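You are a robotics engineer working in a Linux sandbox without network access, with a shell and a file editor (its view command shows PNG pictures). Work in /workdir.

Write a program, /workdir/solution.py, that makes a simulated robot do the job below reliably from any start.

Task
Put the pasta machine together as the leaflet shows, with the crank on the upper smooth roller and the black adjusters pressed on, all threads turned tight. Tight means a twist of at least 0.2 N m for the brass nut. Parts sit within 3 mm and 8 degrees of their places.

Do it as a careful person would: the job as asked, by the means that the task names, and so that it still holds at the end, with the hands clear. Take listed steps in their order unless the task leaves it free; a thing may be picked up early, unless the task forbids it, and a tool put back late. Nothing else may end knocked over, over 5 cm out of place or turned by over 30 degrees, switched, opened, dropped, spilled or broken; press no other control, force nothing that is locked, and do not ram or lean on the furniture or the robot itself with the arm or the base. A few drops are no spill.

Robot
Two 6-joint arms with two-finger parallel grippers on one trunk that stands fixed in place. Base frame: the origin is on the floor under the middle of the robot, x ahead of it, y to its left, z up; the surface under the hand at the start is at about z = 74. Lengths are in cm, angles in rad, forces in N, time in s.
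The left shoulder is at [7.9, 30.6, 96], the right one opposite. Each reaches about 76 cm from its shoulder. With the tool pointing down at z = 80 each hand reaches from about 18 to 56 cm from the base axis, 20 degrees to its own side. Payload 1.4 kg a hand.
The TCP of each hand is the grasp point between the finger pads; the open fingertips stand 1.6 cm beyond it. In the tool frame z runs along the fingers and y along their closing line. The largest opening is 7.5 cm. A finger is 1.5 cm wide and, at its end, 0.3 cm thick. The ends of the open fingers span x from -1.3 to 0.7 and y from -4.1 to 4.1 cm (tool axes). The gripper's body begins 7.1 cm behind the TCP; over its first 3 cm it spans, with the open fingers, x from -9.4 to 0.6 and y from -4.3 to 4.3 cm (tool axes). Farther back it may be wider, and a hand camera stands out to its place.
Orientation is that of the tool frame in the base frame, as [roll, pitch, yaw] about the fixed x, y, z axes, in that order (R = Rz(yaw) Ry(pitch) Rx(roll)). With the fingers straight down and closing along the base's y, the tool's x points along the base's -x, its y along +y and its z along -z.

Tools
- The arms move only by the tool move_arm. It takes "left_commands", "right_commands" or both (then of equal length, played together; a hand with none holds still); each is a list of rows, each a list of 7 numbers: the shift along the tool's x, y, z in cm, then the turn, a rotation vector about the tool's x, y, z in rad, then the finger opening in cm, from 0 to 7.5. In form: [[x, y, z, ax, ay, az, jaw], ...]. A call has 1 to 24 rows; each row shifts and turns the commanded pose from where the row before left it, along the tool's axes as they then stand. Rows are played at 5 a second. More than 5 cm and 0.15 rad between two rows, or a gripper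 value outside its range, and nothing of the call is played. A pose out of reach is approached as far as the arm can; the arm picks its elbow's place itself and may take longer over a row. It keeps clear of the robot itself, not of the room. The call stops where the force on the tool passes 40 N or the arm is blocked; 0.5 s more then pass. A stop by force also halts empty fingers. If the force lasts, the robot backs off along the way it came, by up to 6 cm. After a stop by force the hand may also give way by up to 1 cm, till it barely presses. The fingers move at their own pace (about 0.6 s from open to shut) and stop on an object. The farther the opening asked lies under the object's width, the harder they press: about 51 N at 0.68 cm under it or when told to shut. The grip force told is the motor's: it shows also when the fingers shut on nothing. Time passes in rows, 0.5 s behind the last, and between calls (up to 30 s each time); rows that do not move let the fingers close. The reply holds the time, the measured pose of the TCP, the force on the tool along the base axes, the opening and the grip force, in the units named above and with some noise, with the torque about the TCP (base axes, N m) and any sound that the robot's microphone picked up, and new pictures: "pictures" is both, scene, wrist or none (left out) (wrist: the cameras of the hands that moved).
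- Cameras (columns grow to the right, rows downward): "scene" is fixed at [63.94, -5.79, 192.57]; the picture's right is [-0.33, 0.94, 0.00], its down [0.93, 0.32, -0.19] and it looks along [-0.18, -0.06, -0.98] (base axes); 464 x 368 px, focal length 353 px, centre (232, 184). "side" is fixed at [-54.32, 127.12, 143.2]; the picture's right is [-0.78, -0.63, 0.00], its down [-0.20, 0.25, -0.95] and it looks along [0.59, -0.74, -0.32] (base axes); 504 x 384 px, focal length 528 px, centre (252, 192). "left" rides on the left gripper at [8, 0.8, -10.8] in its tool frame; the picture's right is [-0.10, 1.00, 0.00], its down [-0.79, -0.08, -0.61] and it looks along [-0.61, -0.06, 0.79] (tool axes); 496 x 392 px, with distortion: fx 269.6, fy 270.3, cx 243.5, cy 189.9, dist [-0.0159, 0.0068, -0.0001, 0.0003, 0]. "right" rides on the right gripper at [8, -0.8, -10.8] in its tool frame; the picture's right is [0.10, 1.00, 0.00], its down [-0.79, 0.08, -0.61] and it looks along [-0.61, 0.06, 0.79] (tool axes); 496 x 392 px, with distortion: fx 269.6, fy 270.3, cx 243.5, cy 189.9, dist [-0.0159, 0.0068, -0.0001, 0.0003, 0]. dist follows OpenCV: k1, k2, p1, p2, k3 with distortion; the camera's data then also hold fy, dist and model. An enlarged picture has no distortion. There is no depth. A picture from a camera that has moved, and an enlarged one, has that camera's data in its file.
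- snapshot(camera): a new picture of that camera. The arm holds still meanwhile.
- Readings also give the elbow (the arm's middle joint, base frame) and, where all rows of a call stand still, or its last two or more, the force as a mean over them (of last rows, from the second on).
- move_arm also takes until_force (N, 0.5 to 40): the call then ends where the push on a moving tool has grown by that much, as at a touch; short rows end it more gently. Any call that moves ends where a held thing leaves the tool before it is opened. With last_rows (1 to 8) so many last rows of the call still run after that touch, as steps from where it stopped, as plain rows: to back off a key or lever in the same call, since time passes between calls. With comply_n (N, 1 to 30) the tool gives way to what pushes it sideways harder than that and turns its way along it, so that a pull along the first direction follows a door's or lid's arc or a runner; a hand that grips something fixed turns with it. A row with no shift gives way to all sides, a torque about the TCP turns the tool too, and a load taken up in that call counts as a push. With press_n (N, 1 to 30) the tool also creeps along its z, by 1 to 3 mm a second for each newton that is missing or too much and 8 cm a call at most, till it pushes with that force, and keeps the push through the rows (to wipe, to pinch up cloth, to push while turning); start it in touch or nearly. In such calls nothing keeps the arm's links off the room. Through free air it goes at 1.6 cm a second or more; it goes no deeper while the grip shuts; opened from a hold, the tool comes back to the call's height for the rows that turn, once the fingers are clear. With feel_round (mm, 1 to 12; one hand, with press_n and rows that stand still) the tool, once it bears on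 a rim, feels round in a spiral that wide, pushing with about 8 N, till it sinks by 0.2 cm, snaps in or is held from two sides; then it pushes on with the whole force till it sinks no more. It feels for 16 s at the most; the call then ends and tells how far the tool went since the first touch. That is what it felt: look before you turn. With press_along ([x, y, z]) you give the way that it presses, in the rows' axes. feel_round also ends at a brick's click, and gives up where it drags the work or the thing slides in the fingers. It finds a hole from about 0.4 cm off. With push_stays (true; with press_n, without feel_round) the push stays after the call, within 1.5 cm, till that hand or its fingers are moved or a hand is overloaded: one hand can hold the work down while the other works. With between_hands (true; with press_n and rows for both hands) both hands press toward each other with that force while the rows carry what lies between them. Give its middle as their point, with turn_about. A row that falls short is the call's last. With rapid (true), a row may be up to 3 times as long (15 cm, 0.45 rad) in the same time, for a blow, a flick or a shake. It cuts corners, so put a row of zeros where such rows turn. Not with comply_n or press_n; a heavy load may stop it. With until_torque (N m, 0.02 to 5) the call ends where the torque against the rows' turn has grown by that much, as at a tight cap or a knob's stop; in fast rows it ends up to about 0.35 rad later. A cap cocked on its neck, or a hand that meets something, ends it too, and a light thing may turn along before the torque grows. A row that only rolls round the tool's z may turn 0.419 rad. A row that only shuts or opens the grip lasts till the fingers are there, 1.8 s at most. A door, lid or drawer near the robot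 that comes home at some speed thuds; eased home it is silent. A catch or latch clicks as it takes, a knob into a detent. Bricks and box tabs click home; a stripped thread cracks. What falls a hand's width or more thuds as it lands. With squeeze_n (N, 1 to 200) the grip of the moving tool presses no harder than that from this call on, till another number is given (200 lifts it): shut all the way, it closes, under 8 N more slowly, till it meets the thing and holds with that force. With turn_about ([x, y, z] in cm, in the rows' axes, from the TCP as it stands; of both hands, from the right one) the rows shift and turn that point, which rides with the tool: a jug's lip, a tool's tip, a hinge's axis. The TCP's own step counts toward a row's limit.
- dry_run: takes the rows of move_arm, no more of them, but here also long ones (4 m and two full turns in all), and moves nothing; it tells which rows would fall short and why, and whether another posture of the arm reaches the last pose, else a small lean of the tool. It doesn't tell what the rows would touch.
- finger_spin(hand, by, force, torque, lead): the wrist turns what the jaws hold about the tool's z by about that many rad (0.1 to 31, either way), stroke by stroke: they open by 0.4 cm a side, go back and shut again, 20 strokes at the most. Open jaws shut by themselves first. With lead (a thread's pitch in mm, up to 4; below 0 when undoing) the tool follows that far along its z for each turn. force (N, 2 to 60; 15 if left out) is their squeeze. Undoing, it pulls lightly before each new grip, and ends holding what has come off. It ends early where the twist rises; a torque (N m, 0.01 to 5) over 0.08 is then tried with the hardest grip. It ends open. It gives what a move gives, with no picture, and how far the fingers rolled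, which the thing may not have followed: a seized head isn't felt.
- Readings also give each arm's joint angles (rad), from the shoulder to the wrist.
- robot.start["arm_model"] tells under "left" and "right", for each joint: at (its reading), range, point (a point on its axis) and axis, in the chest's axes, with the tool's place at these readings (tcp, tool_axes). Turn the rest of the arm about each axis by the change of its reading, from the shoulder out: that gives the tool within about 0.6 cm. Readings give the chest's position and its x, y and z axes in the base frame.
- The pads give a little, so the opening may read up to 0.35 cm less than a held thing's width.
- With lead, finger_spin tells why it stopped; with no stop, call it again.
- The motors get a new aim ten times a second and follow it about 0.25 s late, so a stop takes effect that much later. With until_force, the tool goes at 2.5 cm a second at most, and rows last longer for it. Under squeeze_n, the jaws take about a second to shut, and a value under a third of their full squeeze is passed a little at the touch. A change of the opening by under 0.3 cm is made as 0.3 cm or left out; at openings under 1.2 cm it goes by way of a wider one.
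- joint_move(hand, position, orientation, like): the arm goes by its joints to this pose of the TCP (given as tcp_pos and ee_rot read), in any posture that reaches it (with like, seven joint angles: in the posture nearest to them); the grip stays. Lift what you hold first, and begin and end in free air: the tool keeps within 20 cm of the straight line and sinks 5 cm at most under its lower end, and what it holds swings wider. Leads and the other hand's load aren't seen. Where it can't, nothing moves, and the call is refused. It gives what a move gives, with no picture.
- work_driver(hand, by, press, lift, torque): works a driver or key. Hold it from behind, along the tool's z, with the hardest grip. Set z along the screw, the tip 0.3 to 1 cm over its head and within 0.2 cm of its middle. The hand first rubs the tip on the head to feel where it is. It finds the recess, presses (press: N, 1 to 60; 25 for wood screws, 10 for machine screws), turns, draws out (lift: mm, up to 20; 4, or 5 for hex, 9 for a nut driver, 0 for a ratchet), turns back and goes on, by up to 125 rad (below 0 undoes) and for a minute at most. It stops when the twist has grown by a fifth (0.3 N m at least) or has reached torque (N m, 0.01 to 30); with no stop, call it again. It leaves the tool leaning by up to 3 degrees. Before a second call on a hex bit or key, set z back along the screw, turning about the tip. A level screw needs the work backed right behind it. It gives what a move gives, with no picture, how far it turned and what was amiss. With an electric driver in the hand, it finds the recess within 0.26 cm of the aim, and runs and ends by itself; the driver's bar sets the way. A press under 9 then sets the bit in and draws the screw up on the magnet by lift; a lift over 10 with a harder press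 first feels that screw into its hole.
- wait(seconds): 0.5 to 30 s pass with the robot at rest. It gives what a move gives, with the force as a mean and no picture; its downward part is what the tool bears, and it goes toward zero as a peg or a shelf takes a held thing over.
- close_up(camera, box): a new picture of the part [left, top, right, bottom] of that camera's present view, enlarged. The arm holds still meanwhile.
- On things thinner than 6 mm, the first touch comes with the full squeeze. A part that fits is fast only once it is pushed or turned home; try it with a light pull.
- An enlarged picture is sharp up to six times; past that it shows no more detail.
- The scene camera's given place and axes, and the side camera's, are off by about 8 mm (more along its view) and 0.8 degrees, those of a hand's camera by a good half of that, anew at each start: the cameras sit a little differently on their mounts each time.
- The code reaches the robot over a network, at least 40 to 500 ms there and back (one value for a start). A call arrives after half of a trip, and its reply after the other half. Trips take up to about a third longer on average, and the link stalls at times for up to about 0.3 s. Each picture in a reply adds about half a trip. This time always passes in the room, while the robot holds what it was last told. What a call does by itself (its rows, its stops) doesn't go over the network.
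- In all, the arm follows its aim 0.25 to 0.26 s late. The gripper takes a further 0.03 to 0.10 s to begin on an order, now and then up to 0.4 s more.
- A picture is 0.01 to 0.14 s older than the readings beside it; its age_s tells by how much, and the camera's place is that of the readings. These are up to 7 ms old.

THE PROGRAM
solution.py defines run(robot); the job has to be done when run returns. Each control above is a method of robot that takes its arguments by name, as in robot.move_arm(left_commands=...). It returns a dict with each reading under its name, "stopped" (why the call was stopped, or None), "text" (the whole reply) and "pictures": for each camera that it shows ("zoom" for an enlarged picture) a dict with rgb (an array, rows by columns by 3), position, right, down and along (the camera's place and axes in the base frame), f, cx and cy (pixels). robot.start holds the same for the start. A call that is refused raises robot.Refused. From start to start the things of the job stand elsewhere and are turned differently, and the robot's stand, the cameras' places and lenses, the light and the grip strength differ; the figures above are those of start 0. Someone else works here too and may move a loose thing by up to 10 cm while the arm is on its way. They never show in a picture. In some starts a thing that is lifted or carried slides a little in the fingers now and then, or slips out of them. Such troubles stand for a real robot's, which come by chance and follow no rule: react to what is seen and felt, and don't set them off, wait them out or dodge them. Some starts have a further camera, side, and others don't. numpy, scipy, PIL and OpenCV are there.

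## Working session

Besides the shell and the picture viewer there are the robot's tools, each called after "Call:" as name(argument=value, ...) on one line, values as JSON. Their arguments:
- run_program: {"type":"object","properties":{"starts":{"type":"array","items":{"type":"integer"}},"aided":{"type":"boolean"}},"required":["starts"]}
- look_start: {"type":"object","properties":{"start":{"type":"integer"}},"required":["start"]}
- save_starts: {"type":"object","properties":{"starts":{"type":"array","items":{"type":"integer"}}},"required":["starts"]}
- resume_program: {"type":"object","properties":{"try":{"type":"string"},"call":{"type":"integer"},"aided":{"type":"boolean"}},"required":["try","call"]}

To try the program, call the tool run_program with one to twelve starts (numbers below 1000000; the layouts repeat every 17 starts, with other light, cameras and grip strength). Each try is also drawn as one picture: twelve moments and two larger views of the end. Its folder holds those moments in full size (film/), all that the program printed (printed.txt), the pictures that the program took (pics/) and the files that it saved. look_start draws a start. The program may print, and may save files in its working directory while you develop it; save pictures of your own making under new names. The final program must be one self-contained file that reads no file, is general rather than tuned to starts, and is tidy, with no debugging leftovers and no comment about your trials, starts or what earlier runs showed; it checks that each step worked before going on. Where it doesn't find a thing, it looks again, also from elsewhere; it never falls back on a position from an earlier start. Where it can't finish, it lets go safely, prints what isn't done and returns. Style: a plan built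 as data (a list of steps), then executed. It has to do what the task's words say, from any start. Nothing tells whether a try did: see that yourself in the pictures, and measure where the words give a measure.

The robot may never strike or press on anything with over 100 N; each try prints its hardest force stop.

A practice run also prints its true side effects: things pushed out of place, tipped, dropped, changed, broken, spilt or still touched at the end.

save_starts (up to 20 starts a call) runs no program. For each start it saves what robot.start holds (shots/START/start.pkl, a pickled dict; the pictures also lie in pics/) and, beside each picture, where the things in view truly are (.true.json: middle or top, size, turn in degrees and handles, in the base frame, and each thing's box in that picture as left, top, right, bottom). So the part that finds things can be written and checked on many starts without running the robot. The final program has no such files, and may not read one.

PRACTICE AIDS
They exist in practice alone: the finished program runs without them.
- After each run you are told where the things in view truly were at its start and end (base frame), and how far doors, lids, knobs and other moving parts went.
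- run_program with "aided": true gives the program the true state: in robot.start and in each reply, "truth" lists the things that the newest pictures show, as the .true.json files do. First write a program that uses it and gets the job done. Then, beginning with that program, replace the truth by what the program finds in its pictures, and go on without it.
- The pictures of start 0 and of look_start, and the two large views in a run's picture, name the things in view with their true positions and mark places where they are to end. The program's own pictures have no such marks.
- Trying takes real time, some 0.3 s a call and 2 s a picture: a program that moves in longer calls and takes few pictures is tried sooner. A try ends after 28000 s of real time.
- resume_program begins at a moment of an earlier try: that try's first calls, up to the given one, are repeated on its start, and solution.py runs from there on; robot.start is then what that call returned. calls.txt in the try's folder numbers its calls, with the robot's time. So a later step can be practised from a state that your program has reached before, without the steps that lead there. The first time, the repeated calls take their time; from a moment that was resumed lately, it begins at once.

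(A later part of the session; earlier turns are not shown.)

```bash
cd /workdir; cat src/a_geom.py src/b_kin.py src/c_shape.py
```

```text
"""Assembles the pasta machine with two arms, guided by the scene camera and the hand cameras."""
import math
import time

import cv2
import numpy as np
from scipy import ndimage
from scipy.spatial.transform import Rotation

# ---------------------------------------------------------------- poses (4x4 matrices, cm)

HANDS = ("left", "right")
EX, EY, EZ = np.eye(3)
DEG = math.pi / 180


def unit(v):
    v = np.asarray(v, float)
    return v / (np.linalg.norm(v, axis=-1, keepdims=True) + 1e-12)


def rot(vector):
    return cv2.Rodrigues(np.array(vector, float))[0]


def rotvec(R):
    return Rotation.from_matrix(R[:3, :3]).as_rotvec()


def pose(p=(0, 0, 0), R=None):
    T = np.eye(4)
    T[:3, 3] = p
    if R is not None:
        T[:3, :3] = R
    return T


def turn(axis, angle):
    return pose(R=rot(np.asarray(axis, float) * angle))


def shift(x=0.0, y=0.0, z=0.0):
    return pose((x, y, z))


def inv(T):
    return pose(-T[:3, :3].T @ T[:3, 3], T[:3, :3].T)


def apply(T, points):
    return np.asarray(points, float) @ T[:3, :3].T + T[:3, 3]


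def moved(T, by):
    return pose(T[:3, 3] + by, T[:3, :3])


def gap(A, B):
    """Distance and angle between two poses."""
    cos = (np.trace(A[:3, :3].T @ B[:3, :3]) - 1) / 2
    return float(np.linalg.norm(A[:3, 3] - B[:3, 3])), math.acos(min(1.0, max(-1.0, cos)))


def between(A, B, s):
    return pose(A[:3, 3] + s * (B[:3, 3] - A[:3, 3]), A[:3, :3] @ rot(s * rotvec(A[:3, :3].T @ B[:3, :3])))


def heading(T, axis=0):
    return math.atan2(T[1, axis], T[0, axis])


def wrap(angle):
    return (angle + math.pi) % (2 * math.pi) - math.pi


def tool_pose(p, yaw=0.0, pitch=0.0, roll=0.0):
    """Fingers down, camera on the near side; pitch tips the fingers forward, roll tips them sideways."""
    return pose(p, rot(EZ * yaw) @ rot(EX * roll) @ rot(-EY * pitch) @ np.diag([-1.0, 1.0, -1.0]))
# ---------------------------------------------------------------- arm kinematics

class Kinematics:
    """Closed-form model of one arm: swivel, shoulder, elbow, wrist pitch, wrist roll, tool spin."""

    UPPER, FORE, FORE_BEND = 26.4, math.hypot(24.5, 6.0), math.atan2(24.5, 6.0)
    OUTSET, NECK, REACH, CRANK = 2.0, 7.4, 16.63, 4.4
    HOME = np.diag([-1.0, 1.0, -1.0])

    def __init__(self, start, hand):
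        model = start["arm_model"][hand]
        chest = np.array(start["chest position"], float)
        self.root = np.array([model["point"][0][0], model["point"][0][1], model["point"][1][2]]) + chest
        self.side = -1.0 if hand == "left" else 1.0
        self.limits = np.array([model["range"][i] for i in (0, 1, 3, 4, 5, 6)])

    def solve(self, T):
        """Joint angles (n, 6), the margin to the nearest limit in rad, and elbow and wrist points."""
        T = np.asarray(T).reshape(-1, 4, 4)
        R = T[:, :3, :3]
        centre = T[:, :3, 3] - self.REACH * R[:, :, 2] - self.CRANK * R[:, :, 0] - self.root
        swivel = np.arctan2(centre[:, 1], centre[:, 0])
        c, s = np.cos(swivel)[:, None], np.sin(swivel)[:, None]
        B = R @ self.HOME
        M0, M1, M2 = c * B[:, 0] + s * B[:, 1], c * B[:, 1] - s * B[:, 0], B[:, 2]
        pitch = np.arctan2(M0[:, 2], M2[:, 2])
        roll = -np.arcsin(np.clip(M1[:, 2], -1, 1))
        spin = np.arctan2(M1[:, 0], M1[:, 1])
        r = np.hypot(centre[:, 0], centre[:, 1]) - self.OUTSET + self.NECK * np.sin(pitch)
        z = centre[:, 2] + self.NECK * np.cos(pitch)
        span = np.hypot(r, z)
        cos = (span ** 2 - self.UPPER ** 2 - self.FORE ** 2) / (2 * self.UPPER * self.FORE)
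        bend = np.arccos(np.clip(cos, -1, 1))
        shoulder = np.arctan2(r, z) - np.arctan2(self.FORE * np.sin(bend), self.UPPER + self.FORE * np.cos(bend))
        elbow = bend - self.FORE_BEND + math.pi / 2
        q = np.stack([self.side * swivel, shoulder, elbow, pitch - shoulder - elbow + math.pi,
                      math.pi / 2 - self.side * roll, -self.side * spin], 1)
        margin = np.minimum(q - self.limits[:, 0], self.limits[:, 1] - q).min(1)
        margin = np.minimum(margin, np.where(cos < 1, bend - 0.25, -0.25 - (span - self.UPPER - self.FORE) / 10))
        out = np.concatenate([c, s, 0 * c], 1)
        joint = lambda radius, height: self.root + (radius[:, None] + self.OUTSET) * out + height[:, None] * EZ
        points = np.stack([joint(self.UPPER * np.sin(shoulder), self.UPPER * np.cos(shoulder)), joint(r, z),
                           centre + self.root], 1)
        return q, margin, points

    def margin(self, T):
        return self.solve(T)[1]

    def chain(self, q):
        """The tool's pose, and a point on each joint's axis and the axis."""
        pitch = q[1] + q[2] + q[3] - math.pi
        fore = q[1] + q[2] - math.pi / 2 + self.FORE_BEND
        swivel = rot(EZ * self.side * q[0])
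        out, across = swivel[:, 0], swivel[:, 1]
        shoulder = self.root + self.OUTSET * out
        elbow = shoulder + self.UPPER * (math.sin(q[1]) * out + math.cos(q[1]) * EZ)
        wrist = elbow + self.FORE * (math.sin(fore) * out + math.cos(fore) * EZ)
        neck = swivel @ rot(EY * pitch)
        centre = wrist - self.NECK * neck[:, 2]
        R = neck @ rot(EX * self.side * (math.pi / 2 - q[4])) @ rot(-EZ * self.side * q[5]) @ self.HOME
        axes = np.array([self.side * EZ, across, across, across, -self.side * neck[:, 0], self.side * R[:, 2]])
        T = pose(centre + self.REACH * R[:, 2] + self.CRANK * R[:, 0], R)
        return T, np.array([self.root, shoulder, elbow, wrist, centre, centre]), axes

    def forward(self, q):
        return self.chain(q)[0]

    def jacobian(self, q, point):
        """Shift of a point that rides on the tool, and the turn, per rad of each joint (6 x 6)."""
        _, origins, axes = self.chain(q)
        return np.vstack([np.cross(axes, point - origins).T, axes.T])

    def holding_torque(self, q):
        """What the motors give to carry the arm's own weight, in N m."""
        T, origins, axes = self.chain(q)
        masses = ((1, 1.2, (origins[1] + origins[2]) / 2), (2, 0.85, (origins[2] + origins[3]) / 2), (3, 0.45, origins[3]),
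                  (4, 0.4, origins[4]), (5, 0.7, apply(T, (-self.CRANK, 0, -10))))
        return sum((np.arange(6) <= link) * np.cross(axes, at - origins)[:, 2] * mass * 0.0981 for link, mass, at in masses)


def read_pose(reply, hand):
    return pose(reply[hand + "_tcp_pos"], Rotation.from_euler("xyz", reply[hand + "_ee_rot"]).as_matrix())


def read_joints(reply, hand):
    return np.array(reply[hand + "_joint angles"], float)[[0, 1, 3, 4, 5, 6]]
# ---------------------------------------------------------------- shapes: solids and the edges a camera sees

AXIS_FRAME = [np.roll(np.eye(3), -(k + 1), axis=1) for k in range(3)]


class Shape:
    """A rigid body as boxes and cylinders (for hiding and clearance) and sampled edges (for matching)."""

    def __init__(self, spacing=0.2):
        self.spacing = spacing
        self.solid_list, self.edge_list, self.cones = [], [], []

    def block(self, x, y, z):
        low, high = np.array([x, y, z], float).T
        self.solid_list.append((pose((low + high) / 2), np.abs(high - low) / 2, False))
        return self

    def line(self, a, b, n1, n2, count=None, soft=False):
        """An edge between faces with these normals; a soft (rounded) one shows only against the background."""
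        a, b = np.array(a, float), np.array(b, float)
        count = count or max(1, round(np.linalg.norm(b - a) / self.spacing))
        s = (np.arange(count)[:, None] + 0.5) / count
        rest = np.tile(np.concatenate([unit(b - a), unit(n1), unit(n2), [soft]]), (count, 1))
        self.edge_list.append(np.hstack([a + s * (b - a), rest]))
        return self

    def prism(self, axis, outline, low, high, caps=(True, True), sides=True, soft=False):
        """Edges of a counter-clockwise outline drawn out along an axis."""
        F = AXIS_FRAME[axis]
        points = np.array(outline, float)
        after = np.roll(points, -1, 0)
        normals = [F @ (d[1], -d[0], 0) for d in unit(after - points)]
        for i, (a, b) in enumerate(zip(points, after)):
            for level, sign, shown in zip((low, high), (-1, 1), caps):
                if shown:
                    self.line(F @ (*a, level), F @ (*b, level), normals[i], sign * F[:, 2], soft=soft)
            if sides:
                self.line(F @ (*a, low), F @ (*a, high), normals[i - 1], normals[i], soft=soft)
        return self

    def box(self, x, y, z, **which):
        self.prism(2, [(x[0], y[0]), (x[1], y[0]), (x[1], y[1]), (x[0], y[1])], *z, **which)
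        return self.block(x, y, z)

    def circle(self, axis, centre, level, radius, n1=(0, 1), n2=(1, 0)):
        """A rim; the normals of its two faces are given as (radial, axial)."""
        F = AXIS_FRAME[axis]
        count = max(14, round(6 * radius / self.spacing))
        a = np.arange(count) * 2 * math.pi / count
        radial = np.outer(np.cos(a), F[:, 0]) + np.outer(np.sin(a), F[:, 1])
        faces = [unit(n[0] * radial + n[1] * F[:, 2]) for n in (n1, n2)]
        self.edge_list.append(np.hstack([F @ (*centre, level) + radius * radial, np.cross(F[:, 2], radial), *faces,
                                         np.zeros((count, 1))]))
        return self

    def rod(self, axis, centre, low, high, radius, rims=(True, True), outline=True, bevel=0.0):
        F = AXIS_FRAME[axis]
        self.solid_list.append((pose(F @ (*centre, (low + high) / 2), F), np.array([radius, radius, (high - low) / 2]), True))
        if outline:
            self.cones.append((F @ (*centre, low + bevel), F @ (*centre, high - bevel), radius))
        for level, sign, shown in zip((low, high), (-1, 1), rims):
            if shown and bevel:
                self.circle(axis, centre, level, radius - bevel, (0, sign), (1, sign))
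                self.circle(axis, centre, level - sign * bevel, radius, (1, sign), (1, 0))
            elif shown:
                self.circle(axis, centre, level, radius, (0, sign))
        return self

    def hole(self, axis, centre, level, radius, sign=1):
        return self.circle(axis, centre, level, radius, (0, sign), (0, sign))

    def finish(self):
        self.edges = np.vstack(self.edge_list) if self.edge_list else np.zeros((0, 13))
        self.frames = np.array([s[0] for s in self.solid_list])
        self.halves = np.array([s[1] for s in self.solid_list])
        self.round = np.array([s[2] for s in self.solid_list])
        ring = np.arange(12) * math.pi / 6
        corners = np.array([(x, y, z) for x in (-1, 1) for y in (-1, 1) for z in (-1, 1)])
        barrel = np.array([(math.cos(a), math.sin(a), z) for a in ring for z in (-1, 1)])
        self.hulls = [apply(T, (barrel if is_round else corners) * half) for T, half, is_round in self.solid_list]
        self.corners = np.vstack(self.hulls)
        self.centre = (self.corners.min(0) + self.corners.max(0)) / 2
        self.radius = float(np.linalg.norm(self.corners - self.centre, axis=1).max())
        return self

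    def contour(self, eye):
        """Points and directions of the edges that face an eye at this place (in the shape's own frame)."""
        sight = unit(eye - self.edges[:, :3])
        facing = np.stack([(sight * self.edges[:, k:k + 3]).sum(1) for k in (6, 9)])
        found = [self.edges[(facing.max(0) > 0.08) & ((facing.min(0) < 0.05) | (self.edges[:, 12] == 0)), :6]]
        for a, b, radius in self.cones:
            along = unit(b - a)
            across = eye - a - along * ((eye - a) @ along)
            far = np.linalg.norm(across)
            if far > 1.5 * radius:
                count = max(2, round(np.linalg.norm(b - a) / self.spacing))
                axis = a + (np.arange(count)[:, None] + 0.5) / count * (b - a)
                cos = radius / far
                for sign in (-1, 1):
                    offset = radius * (cos * across + sign * math.sqrt(1 - cos * cos) * np.cross(along, across)) / far
                    found.append(np.hstack([axis + offset, np.tile(along, (count, 1))]))
        return np.vstack(found)


class Solids:
    """The solids of several placed shapes, for line-of-sight and distance questions."""

    def __init__(self, placed):
        placed = list(placed)
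        self.frames = np.concatenate([T @ shape.frames for shape, T in placed] or [np.zeros((0, 4, 4))])
        self.halves = np.concatenate([shape.halves for shape, _ in placed] or [np.zeros((0, 3))])
        self.round = np.concatenate([shape.round for shape, _ in placed] or [np.zeros(0, bool)])
        self.size = np.linalg.norm(self.halves, axis=1)

    def hidden(self, eye, points, slack=0.12):
        """Which of the points lie behind a solid as seen from the eye."""
        rays = points - eye
        length = np.linalg.norm(rays, axis=1)
        rays = rays / length[:, None]
        offset = self.frames[:, :3, 3] - eye
        depth = offset @ rays.T
        near = (offset ** 2).sum(1)[:, None] - depth ** 2 < self.size[:, None] ** 2
        solid, ray = np.nonzero(near & (depth - self.size[:, None] < length))
        R = self.frames[solid, :3, :3]
        o, d = np.einsum("nij,ni->nj", R, -offset[solid]), np.einsum("nij,ni->nj", R, rays[ray])
        half = np.maximum(self.halves[solid] - 0.03, 0.01)
        d[np.abs(d) < 1e-9] = 1e-9
        t1, t2 = (-half - o) / d, (half - o) / d
        enter, leave = np.minimum(t1, t2).max(1), np.maximum(t1, t2).min(1)
        a, b = (d[:, :2] ** 2).sum(1), (o[:, :2] * d[:, :2]).sum(1)
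        root = b * b - a * ((o[:, :2] ** 2).sum(1) - half[:, 0] ** 2)
        is_round, spread = self.round[solid], np.sqrt(np.maximum(root, 0))
        enter = np.where(is_round, np.maximum(enter, (-b - spread) / a), enter)
        leave = np.where(is_round, np.minimum(leave, (-b + spread) / a), leave)
        out = np.zeros(len(points), bool)
        out[ray[(enter < leave) & (leave > 0) & (enter < length[ray] - slack)]] = True
        return out

    def distance(self, points, within=4.0):
        """Signed distance from each point to the nearest solid, capped at `within`."""
        out = np.full(len(points), float(within))
        if not len(points):
            return out
        low, high = points.min(0) - within, points.max(0) + within
        extent = np.einsum("nij,nj->ni", np.abs(self.frames[:, :3, :3]), self.halves)
        first, last = self.frames[:, :3, 3] - extent, self.frames[:, :3, 3] + extent
        for k in np.flatnonzero((first < high).all(1) & (last > low).all(1)):
            q = np.abs((points - self.frames[k, :3, 3]) @ self.frames[k, :3, :3])
            if self.round[k]:
                q = np.stack([np.hypot(q[:, 0], q[:, 1]), q[:, 2]], 1) - self.halves[k, 1:]
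            else:
                q = q - self.halves[k]
            outside = np.maximum(q, 0)
            out = np.minimum(out, np.sqrt(np.einsum("ij,ij->i", outside, outside)) + np.minimum(q.max(1), 0))
        return out
```

```bash
cd /workdir; cat src/d_parts.py src/e_view.py; cat dev/build.py dev/rig.py dev/lib.py dev/mont.py
```

```text
# ---------------------------------------------------------------- the parts of the kit

def base_shape(plate=1.2, ease=0.06, rod=8.3, rod_r=0.39, rod_top=13.25, gauge=1.03, ridge=1.92, half=0.22, length=6.0,
               outer=-13.2, end_y=6.14, end_a=-13.45, end_b=-9.75, label_x=4.5, label_a=-7.1, label_b=-5.3):
    """Origin on the table midway between the rods; x toward the crank, y toward the smooth rollers."""
    s = Shape(0.3).box((-14 + ease, 10.4 - ease), (-7.5 + ease, 7.5 - ease), (ease, plate - ease), sides=False, soft=True)
    s.prism(2, [(-label_x, label_a), (label_x, label_a), (label_x, label_b), (-label_x, label_b)], plate, plate, (False, True), False)
    rails = [((outer - half, outer + half), (-length, length))]
    for side in (-1, 1):
        s.rod(2, (side * rod, 0), plate, rod_top, rod_r, (False, False)).hole(2, (side * rod, 0), rod_top, rod_r - 0.08)
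        rails.append(((end_a, end_b), (side * end_y - half, side * end_y + half)))
        rails += [((side * rod + off - half, side * rod + off + half), (-length, length)) for off in (-gauge, gauge)]
    for x, y in rails:
        s.box(x, y, (plate, ridge), caps=(False, True), sides=False)
    return s.finish()


def frame_shape(thick=0.7, wide=6.6, tall=9.6, slot=3.5, gapw=0.65, floor=3.7, pin=5.7, pin_r=0.3, pin_top=10.2, bore=0.44):
    """Origin at the middle of the lower edge; x across the plate."""
    outline = [(-wide, 0), (wide, 0), (wide, tall)]
    for y in (slot, -slot):
        outline += [(y + gapw, tall), (y + gapw, floor), (y - gapw, floor), (y - gapw, tall)]
    s = Shape(0.2).prism(0, outline + [(-wide, tall)], -thick, thick).hole(2, (0, 0), tall, bore)
    s.block((-thick, thick), (-wide, wide), (0, floor)).block((-thick, thick), (gapw - slot, slot - gapw), (0, tall))
    for side in (-1, 1):
        s.block((-thick, thick), (side * (slot + gapw), side * wide), (0, tall))
        s.rod(2, (0, side * pin), tall, pin_top, pin_r, (False, True))
    return s.finish()


def roller_shape(ribbed, body=7.5, radius=1.3, bevel=0.3, axle=0.6, tip=11.2, gear_a=-10.1, gear_b=-9.25, gear_r=1.3):
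    """Origin at the middle of the drum; x toward the plain end."""
    s = Shape(0.2).rod(0, (0, 0), -body, body, radius, bevel=bevel)
    s.rod(0, (0, 0), body, tip, axle, (False, True), bevel=0.1).rod(0, (0, 0), gear_b, -body, axle, (False, False))
    return s.rod(0, (0, 0), gear_a, gear_b, gear_r).finish()


def block_shape(long=1.2, inner=0.75, waist=0.6, wide=0.95, tall=2.0, under=1.0, foot=0.75):
    """Origin under the middle; x across the frame that it straddles."""
    half = [(long, -wide), (long, wide), (inner, wide), (inner, waist)]
    half += [(-x, y) for x, y in half[:1:-1]]
    outline = half + [(-x, -y) for x, y in half]
    s = Shape(0.08).prism(2, outline, under, tall, (False, True), False)
    s.box((-foot, foot), (-waist, waist), (0, under), caps=(True, False)).block((-long, long), (-waist, waist), (under, tall))
    for side in (-1, 1):
        x = sorted((side * inner, side * long))
        s.box(x, (-wide, wide), (under, tall), caps=(False, False))
        s.line((side * long, -wide, under), (side * long, wide, under), side * EX, -EZ)
    return s.finish()


def bar_shape(wide=0.8, long=6.6, thick=1.2, pin=3.5, pin_r=0.3, pin_top=2.2, bore=0.44, eye=5.7, eye_r=0.34):
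    """Origin under the middle hole; the adjuster's pin stands toward +y."""
    s = Shape(0.12).box((-wide, wide), (-long, long), (0, thick)).rod(2, (0, pin), thick, pin_top, pin_r, (False, True))
    for y, radius in ((-eye, eye_r), (0, bore), (eye, eye_r)):
        s.hole(2, (0, y), thick, radius).hole(2, (0, y), 0, radius, -1)
    return s.finish()


def nut_shape(neck=0.8, neck_r=0.8, radius=1.22, tall=1.9, bore=0.42):
    s = Shape(0.08).rod(2, (0, 0), 0, neck, neck_r, (True, False)).rod(2, (0, 0), neck, tall, radius)
    return s.hole(2, (0, 0), tall, bore).hole(2, (0, 0), 0, bore, -1).finish()


def guard_shape(deep=1.6, wide=5.8, tall=9.0, wall=0.3, grip_a=-1.32, grip_b=-0.38, grip_y=2.5, top=10.8):
    """Origin under the middle; open toward +x."""
    s = Shape(0.2).prism(2, [(-deep, -wide), (deep, -wide), (deep, wide), (-deep, wide)], 0, tall, (False, True))
    s.line((-deep, -wide, 0), (-deep, wide, 0), -EX, -EX)
    s.block((-deep, wall - deep), (-wide, wide), (0, tall)).block((-deep, deep), (-wide, wide), (tall - wall, tall))
    for side in (-1, 1):
        s.block((-deep, deep), (side * (wide - wall), side * wide), (0, tall))
        s.line((-deep, side * wide, 0), (deep, side * wide, 0), side * EY, side * EY)
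    return s.box((grip_a, grip_b), (-grip_y, grip_y), (tall, top)).finish()


def adjuster_shape(stem=2.1, stem_r=0.75, radius=1.15, tall=3.5):
    """Origin at the mouth of the socket; z toward the knob."""
    return Shape(0.08).rod(2, (0, 0), 0, stem, stem_r, (True, False)).rod(2, (0, 0), stem, tall, radius).finish()


def crank_shape(hub=3.2, hub_r=1.0, bore=0.65, seam=2.1, arm=2.7, arm_w=0.6, throw=5.55, over=6.25, grip_r=1.0, end=8.0):
    """Origin at the mouth of the socket; x along the axle, the arm toward -z."""
    s = Shape(0.12).rod(0, (0, 0), 0, hub, hub_r).hole(0, (0, 0), 0, bore, -1).circle(0, (0, 0), seam, hub_r, (1, 0))
    s.box((arm, hub), (-arm_w, arm_w), (-over, -0.8))
    return s.rod(0, (0, -throw), hub, end, grip_r, bevel=0.2).finish()
# ---------------------------------------------------------------- pictures and edge matching

def camera_pose(picture):
    axes = np.array([picture["right"], picture["down"], picture["along"]], float).T
    return pose(picture["position"], Rotation.from_matrix(axes).as_matrix())


def nudge(T, step, centre=None):
    """The pose turned by step[3:] about a centre and shifted by step[:3], both along the outer axes."""
    centre = T[:3, 3] if centre is None else centre
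    R = rot(step[3:])
    return pose(centre + R @ (T[:3, 3] - centre) + step[:3], R @ T[:3, :3])


def offset_of(T, reference, centre=None):
    """The step that nudges the reference into T."""
    centre = reference[:3, 3] if centre is None else centre
    return np.concatenate([apply(T @ inv(reference), centre) - centre, rotvec(T[:3, :3] @ reference[:3, :3].T)])


class View:
    """One picture as a pinhole image, with the camera's pose as it is believed to be."""

    BINS = 12

    def __init__(self, picture, T=None):
        self.rgb = np.ascontiguousarray(picture["rgb"][:, :, :3])
        self.f = np.array([picture["f"], picture.get("fy", picture["f"])], float)
        self.c = np.array([picture["cx"], picture["cy"]], float) - 0.5
        if np.any(picture.get("dist", 0)):
            K = np.array([[self.f[0], 0, self.c[0]], [0, self.f[1], self.c[1]], [0, 0, 1]])
            self.rgb = cv2.undistort(self.rgb, K, np.array(picture["dist"], float))
        self.size = np.array(self.rgb.shape[1::-1])
        self.stated = camera_pose(picture)
        self.T = self.stated if T is None else T
        log = np.log(cv2.GaussianBlur(self.rgb.astype(np.float32), (0, 0), 0.8) + 14)
        r, g, b = cv2.split(log)
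        self.tones = cv2.merge([(r + g + b) / 3, 1.3 * (r - g), 0.7 * ((r + g) / 2 - b)])
        self.maps = {}

    def project(self, points):
        local = (np.asarray(points, float) - self.T[:3, 3]) @ self.T[:3, :3]
        return local[..., :2] / np.maximum(local[..., 2:], 0.5) * self.f + self.c

    def inside(self, pixels, border=3):
        return ((pixels > border) & (pixels < self.size - 1 - border)).all(-1)

    def rays(self, pixels):
        flat = (np.asarray(pixels, float) - self.c) / self.f
        return np.concatenate([flat, np.ones_like(flat[..., :1])], -1) @ self.T[:3, :3].T

    def on_level(self, pixels, z):
        rays = self.rays(pixels)
        return self.T[:3, 3] + rays * ((z - self.T[2, 3]) / rays[..., 2:])

    def scale(self, point):
        """Pixels per cm at a point."""
        return self.f[0] / max(1.0, (point - self.T[:3, 3]) @ self.T[:3, 2])

    def mask(self, placed):
        out = np.zeros(self.size[::-1], np.uint8)
        for shape, T in placed:
            for hull in shape.hulls:
                pixels = np.clip(self.project(apply(T, hull)), -2000, 2000)
                cv2.fillConvexPoly(out, cv2.convexHull(np.round(pixels * 8).astype(np.int32)), 1, cv2.LINE_8, 3)
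        return out > 0

    def visible(self, shape, T, blockers, most=700):
        """Edge points of a shape (own frame) that this picture should show."""
        edges = shape.contour(apply(inv(T), self.T[:3, 3]))
        points = apply(T, edges[:, :3])
        pixels = self.project(points)
        run = np.linalg.norm(self.project(points + 0.1 * edges[:, 3:] @ T[:3, :3].T) - pixels, axis=1) * 10
        keep = self.inside(pixels) & ((points - self.T[:3, 3]) @ self.T[:3, 2] > 2)
        share = np.minimum(1, run * shape.spacing / 3.0) * keep
        share *= min(1.0, 1.6 * most / max(share.sum(), 1))
        keep = np.diff(np.floor(np.cumsum(share)), prepend=0) > 0
        edges, points = edges[keep], points[keep]
        return edges[~blockers.hidden(self.T[:3, 3], points)]

    def normals(self, points, directions):
        pixels = self.project(points)
        along = unit(self.project(points + 0.02 * directions) - pixels)
        return pixels, along[:, ::-1] * (-1, 1)

    def edge_profile(self, pixels, normals, reach):
        """Edge strength across each point at whole-pixel steps from -reach to reach."""
        steps = np.arange(-reach - 1, reach + 2)
        along = normals[:, ::-1] * (1, -1)
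        line = pixels[:, None] + steps[None, :, None] * normals[:, None]
        side = [cv2.remap(self.tones, (line + k * along[:, None]).astype(np.float32), None, cv2.INTER_LINEAR,
                          borderMode=cv2.BORDER_REPLICATE) for k in (-1.5, 0, 1.5)]
        mean = sum(side) / 3
        across = np.linalg.norm(mean[:, 2:] - mean[:, :-2], axis=2) / 2
        lengthwise = np.linalg.norm(side[2] - side[0], axis=2)[:, 1:-1] / 3
        return np.maximum(across - 0.8 * lengthwise, 0)

    def match(self, pixels, normals, reach):
        """For each point the offset to the likeliest edge across it, and how clear that edge is (0..1)."""
        strength = self.edge_profile(pixels, normals, reach + 1)
        before, here, after = strength[:, :-2], strength[:, 1:-1], strength[:, 2:]
        place = np.arange(-reach, reach + 1) + np.clip(0.5 * (before - after) / np.minimum(before - 2 * here + after, -1e-6), -0.5, 0.5)
        clear = np.maximum(here - 0.008, 0) * (here >= before) * (here > after)
        clear = clear / (clear + 0.035)
        best = np.argmax(clear * np.exp(-1.5 * (place / reach) ** 2), 1)
        rows = np.arange(len(pixels))
        return place[rows, best], clear[rows, best]

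    def response(self, blur):
        """Per edge direction, how near each pixel is to a clear edge of that direction."""
        if "raw" not in self.maps:
            gx, gy = (cv2.Sobel(self.tones, cv2.CV_32F, *d, ksize=3) / 8 for d in ((1, 0), (0, 1)))
            xx, yy, xy = (gx * gx).sum(2), (gy * gy).sum(2), (gx * gy).sum(2)
            angle = 0.5 * np.arctan2(2 * xy, xx - yy)
            size = np.sqrt(np.hypot(xx - yy, 2 * xy))
            size = np.maximum(size - 0.008, 0) * (size > 0.6 * cv2.dilate(size, np.ones((3, 3))))
            size = size / (size + 0.035)
            self.maps["raw"] = [(size * np.maximum(np.cos(2 * (angle - k * math.pi / self.BINS)), 0) ** 3).astype(np.float32)
                                for k in range(self.BINS)]
        if blur not in self.maps:
            disc = cv2.getStructuringElement(cv2.MORPH_ELLIPSE, (2 * blur - 1, 2 * blur - 1))
            self.maps[blur] = np.stack([cv2.GaussianBlur(cv2.dilate(m, disc), (0, 0), 0.5 * blur) for m in self.maps["raw"]])
        return self.maps[blur]

    def slide(self, pixels, normals, reach, blur):
        """Mean edge response of a point set for every shift within reach: the shifts and their scores."""
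        maps = self.response(blur)
        steps = np.arange(-(reach // blur), reach // blur + 1) * blur
        bins = np.round(np.arctan2(normals[:, 1], normals[:, 0]) * self.BINS / math.pi).astype(int) % self.BINS
        x, y = (np.clip(np.round(pixels[:, k]).astype(int)[:, None] + steps, 0, self.size[k] - 1) for k in (0, 1))
        score = maps[bins[:, None, None], y[:, :, None], x[:, None, :]].mean(0)
        return np.stack(np.meshgrid(steps, steps), -1).reshape(-1, 2), score.ravel()


class Unknown:
    """A pose to be estimated: its prior mean and information about a centre, and the present estimate."""

    def __init__(self, T, cov, centre=None):
        self.prior, self.T = T, T
        self.centre = T[:3, 3].copy() if centre is None else np.array(centre, float)
        self.cov = np.array(cov, float)
        self.info = np.linalg.inv(self.cov)

    @property
    def offset(self):
        return offset_of(self.T, self.prior, self.centre)

    @property
    def pivot(self):
        return apply(self.T @ inv(self.prior), self.centre)


def spread(shifts, turns, R=None):
    """Covariance from standard deviations in cm and degrees along the axes R."""
    cov = np.diag(np.concatenate([np.broadcast_to(shifts, 3), np.broadcast_to(turns, 3) * DEG]) ** 2)
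    if R is None:
        return cov
    axes = np.kron(np.eye(2), R[:3, :3])
    return axes @ cov @ axes.T


class Body:
    """A shape in a fit. Its pose is an Unknown (or fixed), possibly given relative to a carrier Unknown."""

    def __init__(self, shape, where, carrier=None, matched=True):
        self.shape, self.where, self.carrier, self.matched = shape, where, carrier, matched
        self.support, self.seen = 0.0, 0

    @property
    def T(self):
        own = self.where.T if isinstance(self.where, Unknown) else self.where
        return own if self.carrier is None else self.carrier.T @ own


def edge_rows(view, camera, body, edges, reach, columns):
    """Residuals (pixels), clearness and Jacobian of one body's edge points in one view."""
    T = body.T
    points = apply(T, edges[:, :3])
    pixels, normals = view.normals(points, edges[:, 3:] @ T[:3, :3].T)
    residual, clear = view.match(pixels, normals, reach)
    local = (points - view.T[:3, 3]) @ view.T[:3, :3]
    g = normals * view.f / local[:, 2:]
    g = np.hstack([g, -(g * local[:, :2]).sum(1, keepdims=True) / local[:, 2:]]) @ view.T[:3, :3].T
    J = np.zeros((len(points), 6 * len(columns)))

    def add(unknown, gradient, at):
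        if unknown in columns:
            k = 6 * columns.index(unknown)
            J[:, k:k + 6] += np.hstack([gradient, np.cross(at - unknown.pivot, gradient)])

    add(camera, -g, points)
    add(body.carrier, g, points)
    outer = np.eye(4) if body.carrier is None else body.carrier.T
    if isinstance(body.where, Unknown):
        add(body.where, g @ outer[:3, :3], apply(inv(outer), points))
    return residual, clear * view.inside(pixels, 1), J


def fit(views, bodies, reaches=(8, 5, 3, 3, 2)):
    """Moves the unknown poses till the bodies' edges lie on the pictures' edges.

    views holds (view, camera): camera is the Unknown that carries the view, or None for a known one."""
    columns = []
    for unknown in [c for _, c in views] + [b.where for b in bodies] + [b.carrier for b in bodies]:
        if isinstance(unknown, Unknown) and unknown not in columns:
            columns.append(unknown)
    mounts = [None if camera is None else inv(camera.T) @ view.T for view, camera in views]
    prior = np.zeros((6 * len(columns),) * 2)
    for k, unknown in enumerate(columns):
        prior[6 * k:6 * k + 6, 6 * k:6 * k + 6] = unknown.info
    H, pairs = prior, []
    for turn_number, reach in enumerate(reaches):
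        if turn_number % 2 == 0:
            blockers = Solids((b.shape, b.T) for b in bodies)
            pairs = [(v, c, b, v.visible(b.shape, b.T, blockers)) for v, c in views for b in bodies if b.matched]
            pairs = [p for p in pairs if len(p[3])]
        if not pairs:
            break
        rows = [edge_rows(v, c, b, e, reach, columns) for v, c, b, e in pairs]
        residual, clear, J = (np.concatenate(part) for part in zip(*rows))
        noise = np.concatenate([np.full(len(e), 1.5 + 0.06 * v.scale(apply(b.T, b.shape.centre))) for v, _, b, e in pairs])
        offsets = np.concatenate([unknown.offset for unknown in columns])
        step = np.zeros(len(offsets))
        for width in (1.0, 0.6, 0.4):
            weight = clear / (1 + ((residual - J @ step) / max(0.8, width * reach * 0.6)) ** 2) ** 2 / noise ** 2
            H = prior + J.T @ (J * weight[:, None])
            step = np.linalg.solve(H, J.T @ (weight * residual) - prior @ offsets)
        for k, unknown in enumerate(columns):
            unknown.T = nudge(unknown.T, step[6 * k:6 * k + 6], unknown.pivot)
        for (view, camera), mount in zip(views, mounts):
            if camera is not None:
                view.T = camera.T @ mount
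    cov = np.linalg.inv(H)
    for k, unknown in enumerate(columns):
        unknown.cov = cov[6 * k:6 * k + 6, 6 * k:6 * k + 6]
    for body in bodies:
        agree = []
        for view, camera, b, edges in pairs:
            if b is body:
                width = 1.0 + 0.025 * view.scale(apply(b.T, b.shape.centre))
                residual, clear, _ = edge_rows(view, camera, b, edges, math.ceil(1.5 * width), [])
                agree.append(np.minimum(1, 2 * clear) * np.exp(-0.5 * (residual / width) ** 2))
        body.seen = sum(map(len, agree))
        body.support = float(np.concatenate(agree).mean()) if agree else 0.0
    return columns, cov
#!/usr/bin/env python3
"""build.py [extra files...]: concatenates src/*.py (+extras) into solution.py"""
import sys,glob
fs=sorted(glob.glob('/workdir/src/*.py'))+sys.argv[1:]
open('/workdir/solution.py','w').write('\n\n\n'.join(open(f).read().strip('\n') for f in fs)+'\n')
import pickle
np.set_printoptions(precision=2,suppress=True,linewidth=170)
class Rig:
    def __init__(s,robot):
        s.r=robot; s.last=robot.start; s.cmd={h:read_pose(robot.start,h) for h in HANDS}; s.jaw={h:min(7.5,robot.start[h+'_grip_width']) for h in HANDS}
        s.kin={h:Kinematics(robot.start,h) for h in HANDS} if 'arm_model' in robot.start else None
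        s.log=[]
    def rows(s,h,T,step=3.0,ang=0.12,n=None,hold=0):
        A=s.cmd[h]; d,a=gap(A,T); n=n or max(1,math.ceil(max(d/step,a/ang))); out=[]; P=A
        for i in range(n):
            Q=between(A,T,(i+1)/n); D=inv(P)@Q; out.append([*map(float,D[:3,3]),*map(float,rotvec(D)),s.jaw[h]]); P=Q
        s.cmd[h]=T
        return out+[[0,0,0,0,0,0,s.jaw[h]]]*hold
    def go(s,h,T,step=3.0,ang=0.12,n=None,hold=0,jaw=None,tag='',quiet=False,**kw):
        if jaw is not None: s.jaw[h]=jaw
        rows=s.rows(h,T,step,ang,n,hold)
        for i in range(0,len(rows),24):
            s.last=s.r.move_arm(**{h+'_commands':rows[i:i+24]},**kw)
            if s.last['stopped']: break
        M=read_pose(s.last,h)
        if not quiet: print(tag,'t%.1f'%s.last['time'],h[0],'at',M[:3,3],'err',M[:3,3]-T[:3,3],'rot',rotvec(M[:3,:3]@T[:3,:3].T)/DEG,'F',s.last[h+'_wrist_force'],'w',s.last[h+'_grip_width'],s.last['stopped'] or '')
        s.log.append((h,T,{k:v for k,v in s.last.items() if k!='pictures'}))
        return s.last
    def save(s): pickle.dump(s.log,open('log.pkl','wb'))
import sys
sys.stdout=open('log.txt','w',buffering=1)
def campose(pic): return pose(pic['position'],np.array([pic['right'],pic['down'],pic['along']]).T)
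def view(g,h,target,dist,yaw,pitch,half,roll=0,ang=22*DEG,hop=None):
    Tc=inv(read_pose(g.r.start,h))@campose(g.r.start['pictures'][h])
    R=tool_pose((0,0,0),yaw*DEG,pitch*DEG,roll*DEG)[:3,:3]
    d=R@np.array([-math.sin(ang),0,math.cos(ang)])
    T=pose(np.array(target)-dist*d-R@Tc[:3,3],R)
    m=g.kin[h].margin(T)[0]
    print('view',target,'tcp',T[:3,3],'margin %.2f'%m)
    if m<0.02: return
    if hop:
        g.go(h,pose((*g.cmd[h][:2,3],max(hop,g.cmd[h][2,3])),g.cmd[h][:3,:3]),quiet=True); g.go(h,pose((*T[:2,3],max(hop,T[2,3])),R),quiet=True)
    g.go(h,T,hold=3)
    C=read_pose(g.last,h)@Tc; p=apply(inv(C),target); u=243.5+270*p[0]/p[2]; v=190+270*p[1]/p[2]; r=270*half/p[2]
    b=[max(0,u-r*1.265),max(0,v-r),min(496,u+r*1.265),min(392,v+r)]
    g.r.close_up(camera=h,box=[int(x) for x in b])
import glob,pickle,json,sys,os
for _f in sorted(glob.glob('/workdir/src/*.py')):
    exec(compile(open(_f).read(),_f,'exec'),globals())
np.set_printoptions(precision=3,suppress=True,linewidth=170)
from mont import mont
from PIL import Image
def start(s): return pickle.load(open(f'/workdir/shots/{s}/start.pkl','rb'))
def truth(s):
    T={}
    for f in glob.glob(f'/workdir/shots/{s%17}/pics/*.true.json'):
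        for t in json.load(open(f))['things']: T[(t['name'],tuple(t['centre']))]=t
    return [T[k] for k in sorted(T)]
def loadpic(f):
    d=json.load(open(f[:-4]+'.json')); d['rgb']=np.array(Image.open(f).convert('RGB')); return d
def overlay(v,bodies,scale=2,crop=None,gain=1.0):
    im=cv2.resize(np.clip(v.rgb*float(gain),0,255).astype(np.uint8),None,fx=scale,fy=scale,interpolation=cv2.INTER_CUBIC)
    bl=Solids((b.shape,b.T) for b in bodies)
    for b in bodies:
        if not b.matched: continue
        e=v.visible(b.shape,b.T,bl,most=3000)
        for p in (v.project(apply(b.T,e[:,:3]))+.5)*scale-.5:
            cv2.circle(im,(int(p[0]*8),int(p[1]*8)),8,(0,255,255),-1,cv2.LINE_AA,3)
    return im
def rectify(v,T,xr,yr,ppc=40,gain=1.0,grid=1):
    """plane z=0 of T; x to the right, y up"""
    xs=np.arange(xr[0],xr[1],1/ppc); ys=np.arange(yr[1],yr[0],-1/ppc)
    P=np.stack([*np.meshgrid(xs,ys),np.zeros((len(ys),len(xs)))],-1)
    im=cv2.remap(np.clip(v.rgb*float(gain),0,255).astype(np.uint8),v.project(apply(T,P)).astype(np.float32),None,cv2.INTER_CUBIC)
    o=im.copy()
    for x in np.arange(math.ceil(xr[0]),xr[1],grid):
        u=int(round((x-xr[0])*ppc)); cv2.line(o,(u,0),(u,im.shape[0]),(0,255,255),1); cv2.putText(im,'%g'%x,(u+2,12),0,.4,(255,255,0))
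    for y in np.arange(math.ceil(yr[0]),yr[1],grid):
        u=int(round((yr[1]-y)*ppc)); cv2.line(o,(0,u),(im.shape[1],u),(0,255,255),1); cv2.putText(im,'%g'%y,(2,u-2),0,.4,(255,255,0))
    return cv2.addWeighted(im,.75,o,.25,0)
def save(im,f='/tmp/a.png'): Image.fromarray(im).save(f)
import inspect
from scipy.spatial import cKDTree
pz=lambda x,y,z,a: pose((x,y,z),rot(EZ*a*DEG))
def coarse(v,bodies,reach=130,blur=5,rolls=(-4,-2,0,2,4),depths=(-1.5,0,1.5),top=5,sd=(1,3)):
    T0=v.T; c=[]; bl=Solids((b.shape,b.T) for b in bodies)
    for ro in rolls:
        for dz in depths:
            v.T=T0@pose((0,0,dz),rot(EZ*ro*DEG)); P=[];N=[]
            for b in bodies:
                e=v.visible(b.shape,b.T,bl,150); p,n=v.normals(apply(b.T,e[:,:3]),e[:,3:]@b.T[:3,:3].T); P.append(p);N.append(n)
            sh,sc=v.slide(np.vstack(P),np.vstack(N),reach,blur); k=sc.argmax(); m=np.vstack(P).mean(0)
            a,b_=unit(v.rays(m)),unit(v.rays(m+sh[k])); c.append((sc[k],nudge(v.T,np.r_[0,0,0,np.cross(b_,a)])))
    best=None
    for s,T in sorted(c,key=lambda x:-x[0])[:top]:
        v.T=T; cam=Unknown(T0,spread(*sd)); cam.T=T; fit([(v,cam)],bodies,(12,8,6,4,3,3,2)); su=np.mean([b.support for b in bodies])
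        if best is None or su>best[0]: best=(su,cam)
    v.T=best[1].T; return best
def dimfit(make,items,free=None,fixed=(),iters=8,sd=0.3,init={},**kw):
    """items: (view,cam,T)"""
    th={k:p.default for k,p in inspect.signature(make).parameters.items() if isinstance(p.default,float)}; th.update(init)
    free=[k for k in (free or th) if k not in fixed]; th0=dict(th)
    for it in range(iters):
        S=make(**th,**kw); SS=[make(**{**th,k:th[k]+1e-4},**kw) for k in free]; n=len(free); N=n+6*len(items)
        H=np.zeros((N,N)); g=np.zeros(N); H[:n,:n]=np.eye(n)/sd**2; g[:n]=-np.array([th[k]-th0[k] for k in free])/sd**2
        reach=[10,8,8,6,5,4,3,3,3,3,3,3][it]
        for i,(v,cam,T) in enumerate(items):
            b=Body(S,T); e=v.visible(S,T,Solids([(S,T)]),2000); eye=apply(inv(T),v.T[:3,3])
            r,c,J=edge_rows(v,cam,b,e,reach,[cam]); px,nr=v.normals(apply(T,e[:,:3]),e[:,3:]@T[:3,:3].T)
            A=np.zeros((len(e),N)); A[:,n+6*i:n+6*i+6]=J
            for j,S2 in enumerate(SS):
                c2=S2.contour(eye); d,ix=cKDTree(c2).query(e); A[:,j]=((v.project(apply(T,c2[ix,:3]))-px)*nr).sum(1)/1e-4*(d<1e-3)
            w=c/(1+(r/(reach*.5))**2)**2/4; H+=A.T@(A*w[:,None]); g+=A.T@(w*r); s=slice(n+6*i,n+6*i+6); H[s,s]+=cam.info; g[s]-=cam.info@cam.offset
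        st=np.linalg.solve(H,g); cov=np.linalg.inv(H)
        for j,k in enumerate(free): th[k]+=st[j]
        for i,(v,cam,T) in enumerate(items): cam.T=nudge(cam.T,st[n+6*i:n+6*i+6],cam.pivot); v.T=cam.T
    print(make.__name__,', '.join('%s=%.2f(%.0f)'%(k,th[k],100*cov[j,j]**.5) for j,k in enumerate(free)))
    return make(**th,**kw)
import sys
from PIL import Image
def mont(files,out,cols=2,scale=1):
    ims=[Image.open(f).convert('RGB') if isinstance(f,str) else Image.fromarray(f) for f in files]
    ims=[i.resize((int(i.width*scale),int(i.height*scale)),Image.LANCZOS) for i in ims]
    w=max(i.width for i in ims);h=max(i.height for i in ims)
    rows=(len(ims)+cols-1)//cols
    M=Image.new('RGB',(w*cols,h*rows))
    for k,i in enumerate(ims): M.paste(i,((k%cols)*w,(k//cols)*h))
    M.save(out)
if __name__=='__main__':
    mont(sys.argv[4:],sys.argv[1],int(sys.argv[2]),float(sys.argv[3]))
```

View /workdir/start0/pics/000_scene.png

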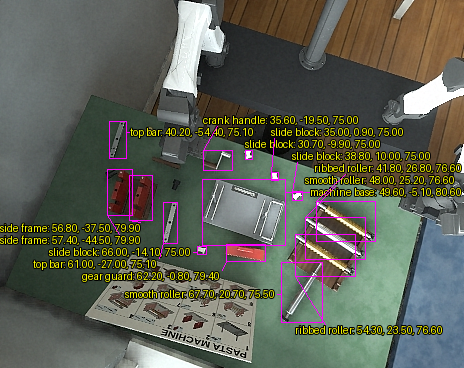

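```bash
cd /workdir; ls runs/*/ runs/003_start1/pics runs/002_start0/pics | head -120; cat shots/0/pics/000_scene.true.json | head -c 1500; cat solution.py | tail -40
```

```text
runs/002_start0/:
calls.txt
film
film.png
pics
printed.txt
solution.py

runs/002_start0/pics:
000_left.json
000_left.png
000_right.json
000_right.png
000_scene.json
000_scene.png
000_side.json
000_side.png
001_zoom.json
001_zoom.png
002_zoom.json
002_zoom.png
003_zoom.json
003_zoom.png
004_zoom.json
004_zoom.png
005_zoom.json
005_zoom.png
006_zoom.json
006_zoom.png
007_zoom.json
007_zoom.png
008_zoom.json
008_zoom.png

runs/003_start1/:
calls.txt
film
film.png
pics
printed.txt
solution.py

runs/003_start1/pics:
000_left.json
000_left.png
000_right.json
000_right.png
000_scene.json
000_scene.png
000_side.json
000_side.png
001_zoom.json
001_zoom.png
002_zoom.json
002_zoom.png
003_zoom.json
003_zoom.png
004_zoom.json
004_zoom.png
005_zoom.json
005_zoom.png
006_zoom.json
006_zoom.png
007_zoom.json
007_zoom.png
008_zoom.json
008_zoom.png
009_zoom.json
009_zoom.png

runs/005_start2/:
film
film.png
pics
printed.txt
solution.py

runs/006_start2/:
calls.txt
film
film.png
log.pkl
log.txt
pics
printed.txt
solution.py

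runs/007_start2/:
calls.txt
film
film.png
log.pkl
log.txt
pics
printed.txt
solution.py

runs/008_start2/:
calls.txt
film
film.png
log.pkl
log.txt
pics
printed.txt
solution.py

runs/009_start2/:
calls.txt
film
film.png
log.pkl
log.txt
pics
printed.txt
solution.py

runs/010_start2/:
calls.txt
film
{"time_s": 0.0, "things": [{"name": "machine base", "centre": [49.6, -5.1, 80.6], "size": [24.4, 15.0, 13.2], "yaw": -90.0, "tilt": 0, "foot_top_z": [74.0, 87.3], "box": [202, 179, 285, 245]}, {"name": "smooth roller", "centre": [48.0, 25.2, 76.6], "size": [21.3, 2.6, 2.6], "yaw": -105.0, "tilt": 0, "foot_top_z": [75.3, 77.9], "box": [305, 217, 365, 259]}, {"name": "ribbed roller", "centre": [54.3, 23.5, 76.6], "size": [21.3, 2.6, 2.6], "yaw": -105.0, "tilt": 0, "foot_top_z": [75.3, 77.9], "box": [295, 234, 355, 276]}, {"name": "smooth roller", "centre": [67.7, 20.7, 75.5], "size": [21.3, 2.6, 2.6], "yaw": 164.0, "tilt": 2, "foot_top_z": [73.9, 77.1], "box": [281, 262, 322, 322]}, {"name": "ribbed roller", "centre": [41.8, 26.8, 76.6], "size": [21.3, 2.6, 2.6], "yaw": -105.0, "tilt": 0, "foot_top_z": [75.3, 77.9], "box": [316, 201, 375, 241]}, {"name": "slide block", "centre": [38.8, 10.0, 75.0], "size": [2.4, 1.9, 2.0], "yaw": 142.0, "tilt": 0, "foot_top_z": [74.0, 76.0], "box": [292, 191, 302, 200]}, {"name": "slide block", "centre": [30.7, -9.9, 75.0], "size": [2.4, 1.9, 2.0], "yaw": -149.0, "tilt": 0, "foot_top_z": [74.0, 76.0], "box": [245, 150, 252, 159]}, {"name": "side frame", "centre": [56.8, -37.5, 79.9], "size": [1.4, 13.2, 10.2], "yaw": -85.0, "tilt": 0, "foot_top_z": [74.8, 85.0], "box": [129, 175, 152, 220]}, {"name": "top bar", "centre": [40.2, -54.4, 75.1], "size": [1.6, 13.2, 2.2], "yaw": -85.0, "tilt": 0, "foot_top_z": [74.0, 76.2], "box": [109, 121, 126, 15    def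 save(s): pickle.dump(s.log,open('log.pkl','wb'))
import sys
sys.stdout=open('log.txt','w',buffering=1)
def campose(pic): return pose(pic['position'],np.array([pic['right'],pic['down'],pic['along']]).T)
def view(g,h,target,dist,yaw,pitch,half,roll=0,ang=22*DEG,hop=None):
    Tc=inv(read_pose(g.r.start,h))@campose(g.r.start['pictures'][h])
    R=tool_pose((0,0,0),yaw*DEG,pitch*DEG,roll*DEG)[:3,:3]
    d=R@np.array([-math.sin(ang),0,math.cos(ang)])
    T=pose(np.array(target)-dist*d-R@Tc[:3,3],R)
    m=g.kin[h].margin(T)[0]
    print('view',target,'tcp',T[:3,3],'margin %.2f'%m)
    if m<0.02: return
    if hop:
        g.go(h,pose((*g.cmd[h][:2,3],max(hop,g.cmd[h][2,3])),g.cmd[h][:3,:3]),quiet=True); g.go(h,pose((*T[:2,3],max(hop,T[2,3])),R),quiet=True)
    g.go(h,T,hold=3)
    C=read_pose(g.last,h)@Tc; p=apply(inv(C),target); u=243.5+270*p[0]/p[2]; v=190+270*p[1]/p[2]; r=270*half/p[2]
    b=[max(0,u-r*1.265),max(0,v-r),min(496,u+r*1.265),min(392,v+r)]
    g.r.close_up(camera=h,box=[int(x) for x in b])


def run(robot):
    g=Rig(robot); t0=time.time(); h='right'; k=g.kin[h]
    g.go('left',tool_pose((25,40,100)),quiet=True)
    T=tool_pose((43,-8,90),40*DEG,10*DEG); g.go(h,moved(T,(0,0,6))); g.go(h,T,hold=3); q=k.solve(T)[0][0]
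    def pic(): robot.close_up(camera=h,box=[130,10,370,200]); g.log[-1][2]['pic']=True
    for j,seq in ((0,[.02,.004,-.012,-.004,-.004,-.004,-.004,-.004,.008,.008,.004,.004]),(1,[.05,.01,-.025,-.015,-.008,-.008,-.008,.025,.015,.008,.008])):
        for d in seq:
            q[j]+=d; g.go(h,k.forward(q),hold=1,quiet=True); pic()
    g.go(h,tool_pose((35,-28,92)))
    T=tool_pose((45.5,-13,78),90*DEG,20*DEG); g.go(h,moved(T,(0,0,12)),jaw=0); g.go(h,T,hold=3)
    for y in (2,4,6,8,10,12,14,16,18): 
        r=g.go(h,moved(T,(0,y,0)),hold=2,tag='push%d'%y)
        if r['stopped']: break
    M=read_pose(g.last,h); P=pose(M[:3,3]+(0,-4,3),M[:3,:3]); g.go(h,moved(g.cmd[h],(0,-6,3)))
    for P in (tool_pose((38,-20,95),.3,.3),tool_pose((35,-25,95),0,.1)):
        r=robot.joint_move(hand=h,position=P[:3,3].tolist(),orientation=Rotation.from_matrix(P[:3,:3]).as_euler('xyz').tolist()); print(r['text'][:200])
        g.cmd[h]=P; print((k.solve(read_pose(r,h))[0]-k.solve(P)[0])*1000); qq=k.solve(P)[0][0]
        for sg in (1,-1):
            r=g.go(h,k.forward(qq+sg*.08),hold=4,n=6); print((k.solve(read_pose(r,h))[0]-qq-sg*.08)*1000)
    print(time.time()-t0); g.save()
```

```bash
cd /workdir; python3 dev/mont.py /tmp/a.png 3 0.75 runs/002_start0/pics/00[1-8]_zoom.png; python3 dev/mont.py /tmp/b.png 3 0.75 runs/003_start1/pics/00[1-9]_zoom.png
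```

```text
(no output)
```

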